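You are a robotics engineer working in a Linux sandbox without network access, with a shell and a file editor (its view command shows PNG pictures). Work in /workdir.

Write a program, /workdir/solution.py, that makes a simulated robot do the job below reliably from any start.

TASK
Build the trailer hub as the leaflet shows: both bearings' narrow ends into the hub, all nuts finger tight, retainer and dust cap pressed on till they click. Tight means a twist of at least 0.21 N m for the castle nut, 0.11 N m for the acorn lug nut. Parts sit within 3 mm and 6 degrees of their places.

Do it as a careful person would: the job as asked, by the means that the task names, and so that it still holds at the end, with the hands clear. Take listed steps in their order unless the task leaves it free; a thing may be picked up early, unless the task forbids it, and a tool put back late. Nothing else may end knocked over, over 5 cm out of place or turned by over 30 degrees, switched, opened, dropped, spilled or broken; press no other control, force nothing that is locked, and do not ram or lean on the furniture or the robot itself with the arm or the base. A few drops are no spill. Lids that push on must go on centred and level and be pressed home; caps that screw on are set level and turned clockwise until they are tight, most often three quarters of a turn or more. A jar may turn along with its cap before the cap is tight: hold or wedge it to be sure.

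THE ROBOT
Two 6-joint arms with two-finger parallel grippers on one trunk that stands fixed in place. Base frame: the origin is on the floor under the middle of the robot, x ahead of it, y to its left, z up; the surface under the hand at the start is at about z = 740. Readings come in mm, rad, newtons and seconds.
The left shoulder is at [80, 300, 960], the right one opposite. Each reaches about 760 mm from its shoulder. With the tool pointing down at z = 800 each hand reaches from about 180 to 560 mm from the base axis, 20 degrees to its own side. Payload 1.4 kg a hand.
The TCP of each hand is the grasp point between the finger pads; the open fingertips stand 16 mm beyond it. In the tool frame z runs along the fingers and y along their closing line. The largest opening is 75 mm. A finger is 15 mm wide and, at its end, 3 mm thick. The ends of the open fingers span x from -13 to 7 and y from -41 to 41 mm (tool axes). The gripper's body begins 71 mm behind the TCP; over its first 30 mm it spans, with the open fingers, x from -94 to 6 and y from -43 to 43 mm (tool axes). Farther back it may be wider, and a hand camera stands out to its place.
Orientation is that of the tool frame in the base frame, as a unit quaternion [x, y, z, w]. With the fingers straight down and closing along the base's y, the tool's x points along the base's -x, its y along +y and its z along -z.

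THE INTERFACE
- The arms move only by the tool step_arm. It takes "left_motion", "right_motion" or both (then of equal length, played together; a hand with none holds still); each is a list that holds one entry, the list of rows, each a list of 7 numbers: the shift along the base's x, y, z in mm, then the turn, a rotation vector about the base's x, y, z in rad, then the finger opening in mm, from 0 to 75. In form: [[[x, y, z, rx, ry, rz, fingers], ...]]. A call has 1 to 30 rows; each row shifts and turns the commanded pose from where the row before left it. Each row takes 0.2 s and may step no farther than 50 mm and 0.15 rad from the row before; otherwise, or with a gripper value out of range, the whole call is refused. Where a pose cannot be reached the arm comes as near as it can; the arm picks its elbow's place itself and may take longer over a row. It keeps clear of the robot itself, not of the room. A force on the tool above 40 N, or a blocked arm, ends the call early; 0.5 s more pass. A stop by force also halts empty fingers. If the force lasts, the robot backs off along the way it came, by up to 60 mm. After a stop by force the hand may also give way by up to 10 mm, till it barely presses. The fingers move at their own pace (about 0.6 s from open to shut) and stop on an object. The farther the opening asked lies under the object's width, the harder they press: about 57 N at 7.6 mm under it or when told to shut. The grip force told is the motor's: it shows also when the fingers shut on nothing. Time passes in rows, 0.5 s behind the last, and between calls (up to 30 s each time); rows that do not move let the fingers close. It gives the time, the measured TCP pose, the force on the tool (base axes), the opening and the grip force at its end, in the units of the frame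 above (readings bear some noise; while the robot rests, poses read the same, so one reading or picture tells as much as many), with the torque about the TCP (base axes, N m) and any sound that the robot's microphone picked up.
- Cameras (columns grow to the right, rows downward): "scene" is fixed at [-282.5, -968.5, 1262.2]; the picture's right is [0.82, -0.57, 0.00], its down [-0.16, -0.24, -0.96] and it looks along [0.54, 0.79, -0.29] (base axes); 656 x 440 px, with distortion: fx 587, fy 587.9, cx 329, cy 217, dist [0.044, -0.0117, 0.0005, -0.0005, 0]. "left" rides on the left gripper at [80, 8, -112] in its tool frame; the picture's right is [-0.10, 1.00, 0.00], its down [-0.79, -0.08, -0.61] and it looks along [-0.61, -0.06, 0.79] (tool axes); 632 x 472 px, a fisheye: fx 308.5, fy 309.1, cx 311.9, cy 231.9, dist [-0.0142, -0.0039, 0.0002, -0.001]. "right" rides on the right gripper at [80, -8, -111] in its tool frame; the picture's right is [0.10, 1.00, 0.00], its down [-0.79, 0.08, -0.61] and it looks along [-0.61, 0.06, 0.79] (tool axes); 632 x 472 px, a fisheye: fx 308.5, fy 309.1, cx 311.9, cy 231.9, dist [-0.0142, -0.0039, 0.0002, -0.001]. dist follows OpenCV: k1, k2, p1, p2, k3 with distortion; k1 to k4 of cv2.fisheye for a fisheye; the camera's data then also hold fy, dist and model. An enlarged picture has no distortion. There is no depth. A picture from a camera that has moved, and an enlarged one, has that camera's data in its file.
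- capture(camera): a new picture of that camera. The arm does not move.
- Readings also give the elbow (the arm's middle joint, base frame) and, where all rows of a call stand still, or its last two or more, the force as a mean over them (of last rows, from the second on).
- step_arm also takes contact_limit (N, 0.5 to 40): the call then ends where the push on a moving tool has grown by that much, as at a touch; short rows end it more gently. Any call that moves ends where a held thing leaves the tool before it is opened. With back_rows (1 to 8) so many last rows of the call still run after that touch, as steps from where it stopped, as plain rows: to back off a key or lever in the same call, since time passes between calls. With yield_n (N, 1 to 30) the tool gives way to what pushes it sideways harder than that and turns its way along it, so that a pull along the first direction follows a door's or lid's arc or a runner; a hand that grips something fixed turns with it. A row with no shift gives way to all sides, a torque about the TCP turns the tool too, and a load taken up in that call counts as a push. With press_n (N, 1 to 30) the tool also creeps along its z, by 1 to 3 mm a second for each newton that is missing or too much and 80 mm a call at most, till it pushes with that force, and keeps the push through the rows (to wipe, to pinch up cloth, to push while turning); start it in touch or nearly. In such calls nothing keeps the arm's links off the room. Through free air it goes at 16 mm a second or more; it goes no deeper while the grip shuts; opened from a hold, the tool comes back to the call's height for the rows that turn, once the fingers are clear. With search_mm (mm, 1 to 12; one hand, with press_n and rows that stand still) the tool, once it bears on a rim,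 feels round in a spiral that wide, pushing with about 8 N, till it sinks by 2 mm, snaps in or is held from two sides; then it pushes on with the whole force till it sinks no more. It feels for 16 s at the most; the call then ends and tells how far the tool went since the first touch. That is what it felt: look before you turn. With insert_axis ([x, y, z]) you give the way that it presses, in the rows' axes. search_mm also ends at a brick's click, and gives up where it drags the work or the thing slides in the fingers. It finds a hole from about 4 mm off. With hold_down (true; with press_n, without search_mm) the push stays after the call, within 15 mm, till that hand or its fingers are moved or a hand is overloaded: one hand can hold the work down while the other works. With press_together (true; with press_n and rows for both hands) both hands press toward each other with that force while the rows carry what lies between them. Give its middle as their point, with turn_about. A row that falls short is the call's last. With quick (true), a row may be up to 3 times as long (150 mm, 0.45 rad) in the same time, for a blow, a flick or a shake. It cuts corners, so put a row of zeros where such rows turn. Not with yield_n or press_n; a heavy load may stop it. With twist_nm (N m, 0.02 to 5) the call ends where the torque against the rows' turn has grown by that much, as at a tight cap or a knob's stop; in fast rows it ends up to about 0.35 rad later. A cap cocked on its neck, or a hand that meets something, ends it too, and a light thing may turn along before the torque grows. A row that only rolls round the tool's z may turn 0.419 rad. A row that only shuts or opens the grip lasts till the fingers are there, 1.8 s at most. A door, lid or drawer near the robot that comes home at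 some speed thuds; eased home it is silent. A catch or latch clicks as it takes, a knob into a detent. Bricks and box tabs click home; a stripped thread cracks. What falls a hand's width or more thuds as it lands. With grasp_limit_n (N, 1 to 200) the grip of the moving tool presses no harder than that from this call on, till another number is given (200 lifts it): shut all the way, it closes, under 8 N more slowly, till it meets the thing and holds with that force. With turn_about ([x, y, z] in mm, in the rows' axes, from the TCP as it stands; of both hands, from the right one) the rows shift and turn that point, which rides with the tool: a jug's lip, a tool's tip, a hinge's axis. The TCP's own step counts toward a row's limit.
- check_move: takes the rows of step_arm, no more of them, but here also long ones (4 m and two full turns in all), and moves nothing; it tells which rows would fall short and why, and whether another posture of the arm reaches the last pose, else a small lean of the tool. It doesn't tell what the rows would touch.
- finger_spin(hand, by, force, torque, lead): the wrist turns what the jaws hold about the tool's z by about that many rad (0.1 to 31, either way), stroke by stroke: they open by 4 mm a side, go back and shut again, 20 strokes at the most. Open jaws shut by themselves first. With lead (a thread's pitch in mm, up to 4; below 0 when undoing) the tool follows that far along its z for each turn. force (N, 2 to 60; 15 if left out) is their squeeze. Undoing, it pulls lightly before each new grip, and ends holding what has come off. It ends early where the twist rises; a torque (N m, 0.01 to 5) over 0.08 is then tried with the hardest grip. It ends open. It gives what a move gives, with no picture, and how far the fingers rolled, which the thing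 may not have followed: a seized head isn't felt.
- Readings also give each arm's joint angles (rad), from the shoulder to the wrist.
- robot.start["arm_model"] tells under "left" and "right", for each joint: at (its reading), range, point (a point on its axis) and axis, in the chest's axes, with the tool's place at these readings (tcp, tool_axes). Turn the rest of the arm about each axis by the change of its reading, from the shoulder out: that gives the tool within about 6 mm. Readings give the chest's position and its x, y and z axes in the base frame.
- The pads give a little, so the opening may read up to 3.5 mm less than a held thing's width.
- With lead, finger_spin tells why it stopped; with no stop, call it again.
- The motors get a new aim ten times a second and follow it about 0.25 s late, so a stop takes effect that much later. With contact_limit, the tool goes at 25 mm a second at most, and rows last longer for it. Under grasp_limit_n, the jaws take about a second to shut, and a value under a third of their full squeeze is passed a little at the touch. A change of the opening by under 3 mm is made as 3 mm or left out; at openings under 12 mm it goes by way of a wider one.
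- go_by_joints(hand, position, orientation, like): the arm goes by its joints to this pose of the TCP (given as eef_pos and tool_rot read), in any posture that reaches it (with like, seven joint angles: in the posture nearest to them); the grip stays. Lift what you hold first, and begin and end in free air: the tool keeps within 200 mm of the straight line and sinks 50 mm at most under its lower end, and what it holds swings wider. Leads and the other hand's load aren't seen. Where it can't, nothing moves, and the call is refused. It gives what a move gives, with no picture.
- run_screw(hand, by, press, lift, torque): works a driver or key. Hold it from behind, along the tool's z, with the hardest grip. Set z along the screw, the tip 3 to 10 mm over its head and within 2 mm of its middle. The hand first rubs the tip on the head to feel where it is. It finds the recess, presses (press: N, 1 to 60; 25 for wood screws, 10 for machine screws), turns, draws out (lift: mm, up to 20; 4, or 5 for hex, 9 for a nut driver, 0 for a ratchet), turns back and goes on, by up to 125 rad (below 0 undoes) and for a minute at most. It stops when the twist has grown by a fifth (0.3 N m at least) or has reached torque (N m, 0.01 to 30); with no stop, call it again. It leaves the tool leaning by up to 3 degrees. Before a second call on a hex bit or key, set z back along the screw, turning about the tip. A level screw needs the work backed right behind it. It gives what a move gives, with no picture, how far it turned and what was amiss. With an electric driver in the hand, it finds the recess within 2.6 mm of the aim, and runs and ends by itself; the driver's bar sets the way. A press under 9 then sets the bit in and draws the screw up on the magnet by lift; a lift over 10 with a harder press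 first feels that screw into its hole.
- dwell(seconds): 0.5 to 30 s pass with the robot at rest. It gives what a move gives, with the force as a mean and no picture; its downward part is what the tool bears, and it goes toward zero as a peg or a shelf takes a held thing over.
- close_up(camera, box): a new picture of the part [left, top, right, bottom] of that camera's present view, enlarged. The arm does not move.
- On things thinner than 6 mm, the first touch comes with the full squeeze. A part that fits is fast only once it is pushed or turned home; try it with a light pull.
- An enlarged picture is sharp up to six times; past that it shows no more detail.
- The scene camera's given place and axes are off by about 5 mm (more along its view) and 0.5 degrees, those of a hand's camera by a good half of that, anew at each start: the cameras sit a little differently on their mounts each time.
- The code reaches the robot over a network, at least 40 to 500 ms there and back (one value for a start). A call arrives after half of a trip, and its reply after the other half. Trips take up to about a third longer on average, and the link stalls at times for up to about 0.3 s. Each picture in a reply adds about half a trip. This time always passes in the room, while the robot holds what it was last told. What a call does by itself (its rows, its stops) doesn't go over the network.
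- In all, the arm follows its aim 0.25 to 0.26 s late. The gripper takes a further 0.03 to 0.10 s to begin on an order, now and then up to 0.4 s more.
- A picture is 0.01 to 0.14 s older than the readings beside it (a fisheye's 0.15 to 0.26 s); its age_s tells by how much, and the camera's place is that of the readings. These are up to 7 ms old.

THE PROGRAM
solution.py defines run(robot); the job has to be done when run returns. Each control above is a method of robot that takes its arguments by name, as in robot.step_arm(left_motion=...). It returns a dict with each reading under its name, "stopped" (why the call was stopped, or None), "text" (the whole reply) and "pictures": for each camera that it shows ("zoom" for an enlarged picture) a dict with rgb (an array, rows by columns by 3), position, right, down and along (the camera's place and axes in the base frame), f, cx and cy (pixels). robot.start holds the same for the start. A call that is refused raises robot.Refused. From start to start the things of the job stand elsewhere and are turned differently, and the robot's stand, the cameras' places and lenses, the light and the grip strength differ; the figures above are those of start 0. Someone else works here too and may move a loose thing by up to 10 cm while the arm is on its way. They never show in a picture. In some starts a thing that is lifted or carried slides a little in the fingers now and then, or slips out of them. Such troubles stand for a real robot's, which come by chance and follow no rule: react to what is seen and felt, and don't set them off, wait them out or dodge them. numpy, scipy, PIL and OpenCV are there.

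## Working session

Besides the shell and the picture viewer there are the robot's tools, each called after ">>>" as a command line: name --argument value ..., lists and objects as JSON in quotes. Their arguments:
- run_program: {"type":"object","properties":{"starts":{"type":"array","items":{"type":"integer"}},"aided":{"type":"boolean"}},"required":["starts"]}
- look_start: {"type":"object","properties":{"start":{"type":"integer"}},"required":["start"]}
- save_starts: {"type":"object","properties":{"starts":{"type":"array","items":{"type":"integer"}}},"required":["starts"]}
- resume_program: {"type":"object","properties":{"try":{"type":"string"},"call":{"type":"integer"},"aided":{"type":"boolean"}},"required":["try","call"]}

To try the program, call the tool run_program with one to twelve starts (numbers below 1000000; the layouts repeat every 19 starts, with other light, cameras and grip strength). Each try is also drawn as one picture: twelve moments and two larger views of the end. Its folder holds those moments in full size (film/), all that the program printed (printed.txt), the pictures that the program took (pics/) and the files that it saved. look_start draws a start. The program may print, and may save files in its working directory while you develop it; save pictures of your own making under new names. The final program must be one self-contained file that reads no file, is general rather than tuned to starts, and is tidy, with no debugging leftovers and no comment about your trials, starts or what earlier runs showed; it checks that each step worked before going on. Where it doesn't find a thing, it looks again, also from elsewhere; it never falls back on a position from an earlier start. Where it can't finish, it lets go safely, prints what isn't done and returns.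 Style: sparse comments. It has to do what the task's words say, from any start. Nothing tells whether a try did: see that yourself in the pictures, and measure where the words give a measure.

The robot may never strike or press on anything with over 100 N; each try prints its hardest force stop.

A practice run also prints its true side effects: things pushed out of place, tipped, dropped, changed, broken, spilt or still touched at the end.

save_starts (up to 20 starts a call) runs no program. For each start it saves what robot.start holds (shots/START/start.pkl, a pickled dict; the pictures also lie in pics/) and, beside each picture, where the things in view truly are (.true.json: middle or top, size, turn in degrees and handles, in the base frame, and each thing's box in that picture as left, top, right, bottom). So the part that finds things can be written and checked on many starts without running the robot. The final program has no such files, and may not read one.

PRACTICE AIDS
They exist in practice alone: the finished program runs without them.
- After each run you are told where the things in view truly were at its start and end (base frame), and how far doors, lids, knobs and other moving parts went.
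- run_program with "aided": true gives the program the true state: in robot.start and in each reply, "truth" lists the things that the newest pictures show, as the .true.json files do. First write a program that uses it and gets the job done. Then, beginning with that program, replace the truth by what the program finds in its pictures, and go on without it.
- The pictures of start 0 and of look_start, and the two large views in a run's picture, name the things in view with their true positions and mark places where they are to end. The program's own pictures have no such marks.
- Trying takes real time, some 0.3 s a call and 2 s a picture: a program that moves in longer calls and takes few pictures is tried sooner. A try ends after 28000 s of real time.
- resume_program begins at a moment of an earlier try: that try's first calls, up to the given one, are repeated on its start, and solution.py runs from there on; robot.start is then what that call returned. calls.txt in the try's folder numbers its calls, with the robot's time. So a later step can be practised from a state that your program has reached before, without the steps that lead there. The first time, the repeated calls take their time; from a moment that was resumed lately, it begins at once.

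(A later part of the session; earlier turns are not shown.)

```bash
cd /workdir && wc -l src/* && cat src/4_arm.py
```

```text
    78 src/1_geometry.py
   172 src/2_shapes.py
   156 src/3_pictures.py
   261 src/4_arm.py
   119 src/5_room.py
    91 src/6_job.py
   414 src/6b_survey.py
   302 src/7_skills.py
   334 src/8_fit.py
   209 src/9_run.py
  2136 total
# ---------------------------------------------------------------- arms

DOWN = np.diag([-1.0, 1, -1])
PINCH = np.array([2.0, 0, 11])
LOWEST = np.array([-2.58, -1.53, 0.04, -1.53, 0.04, -2.05])
HIGHEST = np.array([3.01, 2.05, 3.05, 1.53, 3.10, 2.05])
EASY = np.maximum(LOWEST, [-9, -0.65, 0.42, -9, 0.3, -9]), np.minimum(HIGHEST, [9, 9, 9, 9, 2.84, 9])
STIFFNESS = np.array([75, 75, 75, 20, 10, 10])
SAG = np.array([0, 2, 3, 0, 0, 0]) / 1000
LINKS = np.array([[0, 0, 0], [20, 0, 0], [0, 0, 264], [245, 0, 60], [74, 0, 0], [0, 0, 0]])
AXES = (2, 1, 1, 1, 2, 0)
PARKED = np.array([-0.5, -0.35, 1.6, 0.9, 1.57, 0])


class Trouble(Exception):
    """A step did not go as meant and has to be taken up anew."""


def about(axis, a):
    R, i, j = np.zeros(np.shape(a) + (3, 3)), (axis + 1) % 3, (axis + 2) % 3
    R[..., axis, axis], R[..., j, i], R[..., i, j] = 1, np.sin(a), -np.sin(a)
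    R[..., i, i] = R[..., j, j] = np.cos(a)
    return R


def shoulder(side):
    return np.array([60, 300 * side, 960.0])


def senses(side):
    return np.array([-side, 1, 1, 1, side, -side])


def frames(side, q):
    """The place and axes of each joint and, last, of the tool; q may hold many postures."""
    turns = (q - np.array([0, 0, 1, 0, 1, 0]) * np.pi / 2) * senses(side)
    chain = [(shoulder(side), np.eye(3))]
    for k, (link, axis) in enumerate(zip(LINKS, AXES)):
        p, R = chain[-1]
        chain.append((p + R @ link, R @ about(axis, turns[..., k])))
    p, R = chain[-1]
    return chain[1:] + [(p + R @ [166.3, 0, -44], R @ about(1, np.pi / 2))]


def forward(side, q):
    return Pose(*frames(side, q)[-1])


def jacobian(side, q, point):
    joints = frames(side, q)[:6]
    axes = np.array([R[:, axis] * sense for (_, R), axis, sense in zip(joints, AXES, senses(side))])
    return np.hstack([np.cross(axes, point - np.array([p for p, _ in joints])), axes]).T


def friction(side, q):
    """How far each joint lags behind its aim; the more, the more of the gripper's weight it bears."""
    lever = abs(jacobian(side, q, forward(side, q) @ [-40, 0, -100])[2])
    return ([5.3, 0, 12, 9.8, 7.3, 9.4] + lever * [0, 0.054, 0.016, 0.07, 0.3, 0]) / 1000


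def inverse(side, pose):
    """The joint angles for a tool pose; out of reach, the elbow's angle falls below its range."""
    w = pose @ [-44, 0, -166.3] - shoulder(side)
    yaw = math.atan2(w[1], w[0])
    M = about(2, -yaw) @ pose.R @ about(1, -np.pi / 2)
    pitch = math.atan2(-M[2, 0], M[0, 0])
    x, z = math.hypot(w[0], w[1]) - 20 - 74 * math.cos(pitch), w[2] + 74 * math.sin(pitch)
    forearm = math.hypot(245, 60)
    cos = (x * x + z * z - 264 ** 2 - forearm ** 2) / (2 * 264 * forearm)
    bend = math.acos(max(cos, -1)) if cos < 1 else -math.acosh(cos)
    lift = math.atan2(x, z) - math.atan2(forearm * math.sin(bend), 264 + forearm * math.cos(bend))
    elbow = bend + math.atan2(60, 245)
    return np.array([-side * yaw, lift, elbow, pitch - lift - elbow + np.pi / 2,
                     side * math.asin(np.clip(M[1, 0], -1, 1)) + np.pi / 2, -side * math.atan2(-M[1, 2], M[1, 1])])


def ease(q):
    """How far a posture is from the joints' stops, the stretched elbow and the folded wrist."""
    return np.minimum(q - EASY[0], EASY[1] - q).min(-1)


def tool_axes(heading, lean):
    """Pointing down and, by lean, out toward heading; the camera stays behind."""
    return about(2, heading) @ about(1, -lean) @ DOWN


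def between(a, b, step=25.0):
    d, r = b.p - a.p, rotvec(b.R @ a.R.T)
    n = int(max(np.linalg.norm(d) / step, np.linalg.norm(r) / 0.12)) + 1
    return [Pose(a.p + t * d, turn(t * r) @ a.R) for t in np.arange(1, n + 1) / n]


def camera_of(data):
    u, _, v = np.linalg.svd(np.array([data["right"], data["down"], data["along"]]).T)
    return Pose(data["position"], u @ v)


class Hand:
    """One arm with its gripper and camera. Its aims lead the joints by as much as friction holds them back."""

    def __init__(self, robot, name):
        self.robot, self.name, self.side = robot, name, 1 if name == "left" else -1
        self.reply, self.lens = robot.start, robot.start["pictures"][name]
        self.read = np.delete(self.reply[name + "_joint angles"], 2)
        self.offsets, self.local, self.heard = np.zeros(6), np.zeros(6), []
        self.mount = self.given = forward(self.side, self.read).inv @ camera_of(self.lens)
        self.aim, self.adrift = self.read, True
        self.opening, self.held, self.hold = 75.0, None, None

    @property
    def q(self):
        return self.read + self.offsets + self.local

    @property
    def pose(self):
        return forward(self.side, self.q)

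    @property
    def width(self):
        return self.reply[self.name + "_gripper_width"]

    @property  #dev
    def force(self):  #dev
        return np.array(self.reply[self.name + "_ft_force"])  #dev

    @property
    def part(self):
        return self.pose @ self.hold

    def register(self, seen, known):
        """Bend the joints' offsets, for the work at this spot, so that a point is seen where it is known to be."""
        self.local = self.local + np.linalg.solve(jacobian(self.side, self.q, seen), np.r_[known - seen, 0, 0, 0])

    def balanced(self, q, force=np.zeros(3), point=PINCH):
        """The aim at which the arm rests at a posture with its load, and bears on a point with a force."""
        tool = forward(self.side, q)
        torque = jacobian(self.side, q, tool @ point)[:3].T @ force
        if self.held:
            torque += jacobian(self.side, q, tool @ self.hold @ (self.held.kind.middle * Z))[2] * self.held.kind.weight
        return q - self.offsets - self.local - SAG + torque / 1000 / STIFFNESS

    def call(self, control, **arguments):
        try:
            self.reply = getattr(self.robot, control)(**arguments)
        except self.robot.Refused as refusal:
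            raise Trouble(str(refusal))
        self.read = np.delete(self.reply[self.name + "_joint angles"], 2)
        self.heard += [line for line in self.reply["text"].splitlines() if line.startswith("heard")]
        odd = [l for l in self.reply['text'].splitlines() if not l.startswith(('time_s', 'left_', 'right_', 'chest', 'truth', 'left joints allow', 'right joints allow'))]  #dev
        if odd: log('   !', odd)  #dev

    def send(self, aims, **options):
        rows, a, pace = [], forward(self.side, self.aim), 3 if options.get("quick") else 1
        before = self.read  #dev
        for aim in aims:
            b = forward(self.side, aim)
            d, r = b.p - a.p, rotvec(b.R @ a.R.T)
            n = int(max(np.linalg.norm(d) / 49, np.linalg.norm(r) / 0.148) / pace) + 1
            rows += [[*(d / n).tolist(), *(r / n).tolist(), float(self.opening)]] * n
            a = b
        for k in range(0, len(rows), 30):
            self.call("step_arm", **{self.name + "_motion": [rows[k:k + 30]]}, **options)
            if self.reply["stopped"] or "short" in self.reply["text"]:
                self.aim, self.adrift = self.read, True
                raise Trouble(self.reply["stopped"] or "the arm fell short")
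        import devtools; devtools.moved(self, before, aims)  #dev
        self.aim = np.array(aims[-1])

    def anchor(self):
        """In free air, make the commanded pose known again."""
        if self.adrift:
            aim = self.balanced(self.q)
            pose = forward(self.side, aim)
            with contextlib.suppress(Trouble):
                self.call("go_by_joints", hand=self.name, position=pose.p.tolist(),
                          orientation=Rotation.from_matrix(pose.R).as_quat().tolist(), like=np.insert(aim, 2, 0).tolist())
                self.aim, self.adrift = aim, False

    def follow(self, postures, wait=0, rest=2, force=np.zeros(3), **options):
        last, way, aims = self.q, np.zeros(6), []
        for q in postures:
            moves = abs(q - last) > 0.0015
            way, last = np.where(moves, np.sign(q - last), way), np.where(moves, q, last)
            aims.append(np.clip(self.balanced(q, force) + way * friction(self.side, q), LOWEST, HIGHEST))
        self.send([self.balanced(self.q)] * wait + aims + aims[-1:] * rest, **options)

    def line(self, goal, step=25.0, **options):
        postures = [inverse(self.side, pose) for pose in between(self.pose, goal, step)]
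        if ease(np.array(postures)).min() < -0.1:
            raise Trouble("out of reach")
        self.follow(postures, **options)

    def settle(self, goal, point=PINCH, weights=(1, 1, 0.5), rounds=5):
        """Trim the pose with as few joints as will do, for each that moves stops a little astray."""
        scale, extra = np.array([*weights, 45, 45, 25]), np.zeros(6)
        for _ in range(rounds):
            pose = self.pose
            miss = scale * np.r_[goal @ point - pose @ point, rotvec(goal.R @ pose.R.T)]
            J = scale[:, None] * jacobian(self.side, self.q, pose @ point)
            best = (miss @ miss - 0.15, np.zeros(6))
            for used in itertools.product((0, 1), repeat=6):
                step = np.linalg.lstsq(J * used, miss, rcond=None)[0]
                scatter = (J * used * (0.0013 + 0.08 * abs(step))) ** 2
                best = min(best, (((miss - J @ step) ** 2).sum() + scatter.sum(), step), key=lambda b: b[0])
            step = best[1]
            log('   settle', miss, step * 1e3)  #dev
            if abs(step).max() < 1e-6:
                return
            q = self.q + step
            self.send([self.balanced(q) + extra + friction(self.side, q) * np.tanh(step / 0.002)] * 2)
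            extra = np.clip(extra + np.where(abs(step) > 0.002, 0.7 * (q - self.q), 0), -0.015, 0.015)

    def push(self, force, point):
        """Bear down on something with a force."""
        give = np.linalg.solve(jacobian(self.side, self.q, self.pose @ point), np.r_[-Z, 0, 0, 0])
        start, end = self.aim, self.balanced(self.q, -force * Z, point) + friction(self.side, self.q) * np.tanh(give / 0.0007)
        self.send([(start + end) / 2, end, end, end])

    def drift(self, point):
        """How a point of the tool moves, and the tool turns, for each mm that the shoulder alone lowers it."""
        column = jacobian(self.side, self.q, self.pose @ point)[:, 1]
        return column / -column[2]

    def dip(self, depth, point, force=2.0):
        """Go down by the shoulder alone, so that no other joint strays."""
        joint = np.eye(6)[1]
        step = joint * depth / -jacobian(self.side, self.q, self.pose @ point)[2, 1]
        lead = joint * (friction(self.side, self.q) + 0.001)
        self.send([self.balanced(self.q + share * step, -force * Z, point) + lead for share in (0.5, 1, 1, 1)])

    def relax(self):
        self.send([self.balanced(self.q)])

    def grip(self, opening, squeeze=200):
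        self.opening = float(np.clip(opening, 0, 75))
        self.send([self.aim] * 3, grasp_limit_n=squeeze)

    @property
    def eye(self):
        return self.pose @ self.mount

    def look(self, *spots):
        """A picture: the whole view, or enlarged to take in the spots (point, radius)."""
        if spots:
            view, corners = Picture(self.lens, self.eye), []
            for point, radius in spots:
                half = view.f[0] * radius / np.linalg.norm(point - view.pose.p)
                corners += [view.project(point) + half, view.project(point) - half]
            size = np.array(view.rgb.shape[1::-1])
            low = np.clip(np.min(corners, 0), 0, size - 60)
            box = [*low, *np.clip(np.max(corners, 0), low + 60, size)]
        if spots and max(box[2] - box[0], box[3] - box[1]) < 380:
            reply = self.robot.close_up(camera=self.name, box=[int(b) for b in box])
        else:
            reply = self.robot.capture(camera=self.name)
        data = reply["pictures"].get("zoom") or reply["pictures"][self.name]
        self.read = inverse(self.side, camera_of(data) @ self.given.inv)
        import devtools; devtools.keep(dict(data=data, side=self.side, read=self.read, offsets=self.offsets + self.local, mount=(self.mount.p, self.mount.R), width=self.width, truth=reply.get('truth'), t=self.reply['time_s'])); self.truth = reply.get('truth')  #dev
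        return Picture(data, self.eye)
```

```bash
cd /workdir && cat src/7_skills.py
```

```text
# ---------------------------------------------------------------- taking and setting down

LEANS = np.r_[-175:180:10, -90, 0, 90, 180] * DEGREE
Grasp = collections.namedtuple("Grasp", "cost tool gape")


class Missing(Trouble):
    """A thing is not where it was believed to be."""

    def __init__(self, thing):
        super().__init__("cannot find the " + thing.kind.name)
        self.thing = thing


class Blocked(Trouble):
    """No hand can get at a thing."""


def endwise(hold):
    return abs(hold.axis[1]) > 0.7


def lean_of(hold):
    """How far the tool leans from the axis of what it holds, in whole steps of five degrees."""
    return 180 if endwise(hold) else 5 * round(math.atan2(-hold.axis[0], -hold.axis[2]) / DEGREE / 5)


def cheapest(grasps):
    best = min(grasps, key=lambda grasp: grasp.cost, default=None)
    if best is None:
        raise Trouble("no free grasp")
    return best


def comfort(postures):
    return 0.4 * abs(postures[0][5]) + 4 * max(0, 0.35 - ease(postures).min())


class Handling(Survey):
    @staticmethod
    def pinches(thing, suits):
        """The ways to pinch a thing with the jaws square to it, as (cost, tool axes, point, width)."""
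        kind, axis = thing.kind, thing.pose.axis
        lying, level = abs(axis[2]) < 0.6, kind.posed(thing.centre, axis).R
        frame, step = (thing.pose.R, 60) if kind.sides == 6 and not lying else (level, 20)
        width = 2 * kind.radius if lying and kind.sides == 6 else kind.width
        places = (20, 14, 25) if kind is lug and lying else (kind.pinch,)
        for lean, spin in itertools.product(LEANS, range(0, 360, step)):
            if suits(round(lean / DEGREE)):
                R = frame @ tool_axes(spin * DEGREE, lean)
                if R[2, 2] < -0.55 and abs(R[2, 1]) < (0.4 if lying else 0.65):
                    for place in places:
                        yield 2 * abs(R[2, 1]) * (1 + 2 * lying) + 0.6 * (place != places[0]), R, thing.pose @ (place * Z), width
        if kind is lug and lying and suits(180):
            for lean, spin in itertools.product(np.arange(-50, 51, 10) * DEGREE, (-np.pi / 2, np.pi / 2)):
                yield 3, level @ about(1, -np.pi / 2) @ tool_axes(spin, lean), thing.centre, kind.height

    def grasps(self, hand, thing, suits=lambda lean: True):
        """The free grasps of a thing; the fingers open less wide and go less deep where there is little room."""
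        flat = thing.kind is washer and thing.pose.axis[2] > 0.6 and thing.pose.p[2] < self.ground(thing.centre) + 4
        floor, found = self.ground(thing.centre) + (0.3 if flat else 1.8), []
        ways = [(cost, Pose(point - R @ PINCH, R), width) for cost, R, point, width in self.pinches(thing, suits)]
        ways = [way for way in ways if min(ease(inverse(hand.side, way[1].shifted(h * Z))) for h in (0, 45)) > 0.04]
        for extra, play, back in ((0, 14, 0), (1, 8, 0), (2.5, 6, 0 if flat else 2.5)):
            left = []
            for width in {way[2] for way in ways}:
                gape, group = min(75.0, width + play), [way for way in ways if way[2] == width]
                tips = gripper_balls(hand.side, gape)[:12]
                tools = [tool.shifted(-back * tool.axis) for _, tool, _ in group]
                tools = [tool.shifted(-np.clip((floor - ((tool @ tips[:, :3])[:, 2] - tips[:, 3]).min()) / -tool.axis[2], 0, 8 - back)
                                      * (tool.axis if abs(tool.R[2, 1]) > 0.2 else Z * tool.axis[2])) for tool in tools]
                postures = np.array([[inverse(hand.side, tool.shifted(h * Z)) for h in (0, 10, 25, 45)] for tool in tools])
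                rooms = self.room(hand, postures.reshape(-1, 6), gape, [thing], laden=False).reshape(-1, 4)
                for way, tool, q, room in zip(group, tools, postures, rooms):
                    if room[0] > 0.2 and room[1:].min() > 1.2:
                        cost = way[0] + extra + comfort(q) + 0.25 * max(0, 9 - room[1:].min())
                        found.append(Grasp(cost + self.random.uniform(0, self.setbacks), tool, gape))
                    elif room.min() > -8:
                        left.append(way)
            ways = left
        return found

    def see(self, hand, thing, reach, picture=None, others=()):
        """The pose of a thing that lies within reach mm of its believed place."""
        kind = thing.kind
        picture = picture or hand.look((thing.centre, kind.span + reach + 10))
        ray = unit(thing.centre - picture.pose.p)
        poses, tilt = kind.spins(thing.pose), angle(thing.pose.axis, Z)
        if abs(thing.pose.axis[2]) < 0.6:
            poses += [thing.pose.turned(about(2, a), thing.centre) for a in (-0.2, 0.2, *(np.pi,) * (reach > 8))]
        elif 0.07 < tilt < 1:
            poses += kind.spins(thing.pose.turned(swing(thing.pose.axis, Z), thing.centre))
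        guesses = [pose.shifted(ray * depth) for pose in poses for depth in ((0, -8, 8) if reach > 8 else (0,))]
        others = self.screens(hand) + list(others) + ([(STAND[4:5], self.stand.pose)] if self.on_spindle(thing.centre) else [])
        pose, score = locate(picture, kind, guesses, reach, (4, 0.06), others, tries=5 if reach > 8 else 3)
        log('  see', kind.name, pose and (pose.p - thing.pose.p, round(angle(pose.axis, Z) / DEGREE, 1)), score)  #dev
        if score < 0.4:
            raise Missing(thing)
        return kind.nearest(pose, thing.pose)

    def on_spindle(self, point):
        return np.linalg.norm((point - self.stand.pose.p)[:2]) < 22

    def feel(self, hand, picture, others=()):
        """Measure anew how the held thing sits in the fingers."""
        kind = hand.held.kind
        if kind is seal and hand.width < 45:
            kind = Kind(kind.name, [Squashed(SEAL[0], (0.99, hand.width / 50, 1))], 25, kind.height)
            across = unit(np.cross(hand.hold.axis, np.cross(Y, hand.hold.axis)))
            hand.hold = Pose(hand.hold.p, np.c_[np.cross(across, hand.hold.axis), across, hand.hold.axis])
        others, guess = [self.screens(hand)[0], *others], hand.part
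        pose, score = locate(picture, kind, kind.spins(guess) if kind is hub else [guess], 5, (3, 0.08), others)
        if score < 0.5:
            tipped = [guess.turned(turn(hand.pose.R[:, 1] * a), hand.pose @ PINCH) for a in np.arange(-0.6, 0.7, 0.15)]
            pose, score = max((pose, score), locate(picture, kind, tipped, 12, (3, 0.08), others), key=lambda fit: fit[1])
        if score < 0.3:
            raise Trouble("cannot make out the " + kind.name)
        hold = hand.pose.inv @ kind.nearest(pose, guess)
        log('  feel', kind.name, hold.p - hand.hold.p, rotvec(swing(hand.hold.axis, hold.axis)) / DEGREE, score, 'w', hand.width)  #dev
        hand.hold = hold

    @staticmethod
    def grasped(hand, kind):
        if kind is seal:
            return hand.reply[hand.name + "_gripper_force"] > 0.8
        return 0.8 * kind.width - 2 < hand.width < 2 * max(kind.radius, kind.middle) + 2

    def take(self, hand, thing, choices):
        """Pick a thing up by the best of the grasps that choices(thing) offers."""
        kind = thing.kind
        self.make_way(hand)
        grasp = cheapest(choices(thing))
        for _ in range(3):
            hand.opening = grasp.gape
            self.travel(hand, grasp.tool.shifted(45 * Z))
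            self.take_bearings(hand, thing, self.see(hand, thing, 24))
            before = grasp.tool
            grasp = cheapest(g._replace(cost=g.cost + 3 * angle(g.tool.R[:, 0], before.R[:, 0])) for g in choices(thing))
            if np.linalg.norm(rotvec(grasp.tool.R @ before.R.T)) < 0.4:
                break
        else:
            raise Trouble("no steady grasp")
        tool, hand.opening = grasp.tool, grasp.gape
        hold = tool.inv @ thing.pose
        hand.line(tool.shifted(14 * Z))
        seen = self.see(hand, thing, 7)
        if angle(seen.axis, thing.pose.axis) < 4 * DEGREE and abs(seen.axis[2]) > 0.6:
            seen = seen.turned(swing(seen.axis, thing.pose.axis), seen @ (kind.middle * Z))
        tool = seen @ hold.inv
        hover = tool.shifted(-4 * hand.drift(PINCH)[:3])
        hand.line(hover.shifted(Z), step=6)
        hand.settle(hover, weights=(0.6, 0.6, 0.3), rounds=3)
        hand.dip(max(1.0, (hand.pose @ PINCH - tool @ PINCH)[2] - 0.6), PINCH, 0.5)
        if kind is washer and thing.pose.p[2] < self.ground(thing.centre) + 4:
            self.touch_down(hand, PINCH, 4)
        hand.relax()
        log('  gripping, miss', hand.pose.inv @ tool.p)  #dev
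        hand.grip(34 if kind is seal else 0, 30 if kind is cap else 200)
        hand.held, hand.hold = thing, hand.pose.inv @ seen
        self.withdraw(hand)
        log('  lifted', kind.name, 'w', hand.width, hand.reply[hand.name + '_gripper_force'])  #dev
        if not self.grasped(hand, kind):
            raise Trouble("missed the " + kind.name)
        self.feel(hand, hand.look((hand.part @ (kind.middle * Z), kind.span + 18)))

    def withdraw(self, hand, rise=40):
        """Go straight up, and on till the fingers and what they hold are clear of the spindle."""
        low = hand.part.p if hand.held else hand.pose @ (16 * Z)
        if self.on_spindle(low):
            rise = max(rise, TABLE + 164 - low[2])
        rise = max(np.arange(rise, 0, -5), key=lambda h: ease(inverse(hand.side, hand.pose.shifted(h * Z))) > -0.08)
        hand.line(hand.pose.shifted(rise * Z), step=12)

    def take_bearings(self, hand, thing, seen):
        """Make the hand's reckoning agree with the known place of a thing that it sees from near by."""
        kind, centre = thing.kind, seen @ (thing.kind.middle * Z)
        known = thing.centre.copy()
        if np.linalg.norm(centre[:2] - known[:2]) > 16:
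            known[:2] = centre[:2]
        hand.register(centre, known)
        for level in (Z, -Z):
            if angle(seen.axis, level) < 4 * DEGREE:
                seen = seen.turned(swing(seen.axis, level), centre)
        thing.pose = seen.shifted(known - centre)

    @staticmethod
    def touch_down(hand, point, most, step=4.0):
        """Go down gently till something bears."""
        for _ in range(int(most / step) + 1):
            height = (hand.pose @ point)[2]
            hand.dip(step, point, 1.0)
            if height - (hand.pose @ point)[2] < 0.4 * step:
                break
        hand.relax()

    def let_go(self, hand, rise=45):
        thing, hand.held = hand.held, None
        thing.pose = hand.pose @ hand.hold
        hand.grip(max(hand.width, thing.kind.width) + 9)
        self.withdraw(hand, rise)

    def free_spots(self, thing):
        """Places with nothing near, on the bare table or the bare board."""
        spots = np.array([(x, y, self.ground(np.array([x, y, 0]))) for x in range(270, 560, 22) for y in range(-160, 520, 22)])
        solids = [s for s in self.solids(self.left, [thing]) if s[7] < TABLE + 130]
        reach, free = thing.kind.span + 20, []
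        for spot in spots[np.linalg.norm(spots[:, :2] - self.stand.pose.p[:2], axis=1) > 125 + thing.kind.span]:
            ring = [(x, y, 0) for x, y in polygon(reach - 8, 8)] + spot
            higher = [s for s in solids if s[8] > spot[2] + 1]
            clear = min(gaps(np.array([[[*spot[:2], min(s[8], spot[2] + 60), 0]]]), [s])[0] for s in higher)
            on_mat = self.mat[tuple(cell_of(ring).round().astype(int).T)].all()
            if clear > reach and on_mat and all(self.ground(p) == spot[2] for p in ring):
                free.append((spot, clear))
        return free

    def setting(self, hand, hold, rest):
        """The best (cost, tool pose) to set a held thing down as rest lies, turned about its axis at will."""
        kind, best = rest.kind, None
        lying, hold = abs(rest.pose.axis[2]) < 0.6, self.squared(hold)
        for spin in range(0, 360, 180 if lying and not endwise(hold) else 30):
            tool = kind.posed(rest.centre, rest.pose.axis, spin * DEGREE) @ hold.inv
            postures = np.array([inverse(hand.side, tool.shifted(h * Z)) for h in (2, 40)])
            cost = comfort(postures) + endwise(hold) * 2 * angle(tool.axis, -Z)
            if tool.R[2, 2] < -0.55 and ease(postures).min() > 0.05 and (not best or cost < best[0]):
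                gape = 10 + (kind.height if endwise(hold) else kind.width)
                low, high = self.room(hand, postures, gape, [rest], laden=False)
                cost += max(0, -1 - low)
                if low > -8 and high > 10 and (not best or cost < best[0]):
                    best = cost, tool
        return best

    @staticmethod
    def squared(hold):
        """The same hold with the thing's y as near as can be to the closing line."""
        line = X if endwise(hold) else Y
        across = unit(line - hold.axis * (hold.axis @ line))
        return Pose(hold.p, np.c_[np.cross(across, hold.axis), across, hold.axis])

    def handiness(self, thing):
        """How ill a thing lies for the left hand to take it from above; naught is best."""
        leans = [abs(lean_of(grasp.tool.inv @ thing.pose)) for grasp in self.grasps(self.left, thing, lambda lean: abs(lean) < 140)]
        return min(leans) / 20 if leans else 9 + np.linalg.norm(thing.centre - self.stand.centre) / 100

    def rests(self, thing, worth):
        """Free places for a thing, with ways for it to lie there, in the order of their worth."""
        kind, up, rests = thing.kind, thing.pose.axis[2], []
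        spots = sorted(self.free_spots(thing), key=lambda free: self.random.uniform(0, 60) - min(free[1], 70)
                       + 0.4 * abs(np.linalg.norm(free[0][:2] - shoulder(1)[:2]) - 390)
                       + 0.25 * np.linalg.norm(free[0] - thing.centre))
        for k, (spot, _) in enumerate(spots[:24]):
            toward = bearing_of(shoulder(1) - spot) + (0, 1.3, 0, -1.3, 0, np.pi)[k % 6] + self.random.uniform(-0.6, 0.6)
            level = np.array([math.cos(toward), math.sin(toward), 0])
            for axis in [Z] if up > 0.6 and kind is not lug else [Z, level] if up > -0.6 or kind is lug else [level, -Z]:
                rest = Thing(kind, kind.posed(spot + kind.rise(axis) * Z, axis, np.pi / 6))
                self.things[self.things.index(thing)] = rest
                rests.append((worth(rest) + len(rests) / 30, rest))
                self.things[self.things.index(rest)] = thing
        return sorted(rests, key=lambda rest: rest[0])

    def best_setting(self, hand, hold, rests):
        fits = ((value, self.setting(hand, hold, rest)) for value, rest in rests)
        found = list(itertools.islice(((value + fit[0], fit[1]) for value, fit in fits if fit), 3))
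        return min(found, key=lambda fit: fit[0]) if found else None

    def restage(self, thing, worth):
        """Move a thing, with either hand, to a free place and a way of lying that worth(thing) rates best."""
        rests = self.rests(thing, worth)

        def choices(hand):
            settings, options = {}, []
            for grasp in self.grasps(hand, thing):
                hold = grasp.tool.inv @ thing.pose
                way = lean_of(hold), round(hold.axis[1])
                if way not in settings:
                    settings[way] = self.best_setting(hand, hold, rests)
                if settings[way]:
                    options.append(grasp._replace(cost=grasp.cost + settings[way][0] + angle(grasp.tool.axis, -Z)))
            return options

        plans = [(cheapest(options).cost, hand) for hand in self.hands for options in [choices(hand)] if options]
        if not plans:
            raise Blocked("cannot get at the " + thing.kind.name)
        hand = min(plans, key=lambda plan: plan[0])[1]
        log('restage', thing.kind.name, thing.centre, [(round(float(c), 1), h.name) for c, h in plans], 'rests', np.array([r[0] for r in rests[:6]]))  #dev
        self.take(hand, thing, lambda _: choices(hand))
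        self.put(hand, rests)

    def put(self, hand, rests):
        thing, plan = hand.held, self.best_setting(hand, hand.hold, rests)
        if not plan:
            raise Trouble("nowhere to put the " + thing.kind.name)
        tool = plan[1]
        self.travel(hand, tool.shifted(35 * Z))
        hand.line(tool.shifted(8 * Z), step=10)
        self.touch_down(hand, hand.hold.p, 24)
        self.let_go(hand)
        seen = self.see(hand, thing, 12)
        centre = seen @ (thing.kind.middle * Z)
        thing.pose = seen.shifted((self.ground(centre) + thing.kind.rise(seen.axis) - centre[2]) * Z)
        log('  put', thing.kind.name, thing.centre, thing.pose.axis)  #dev
```

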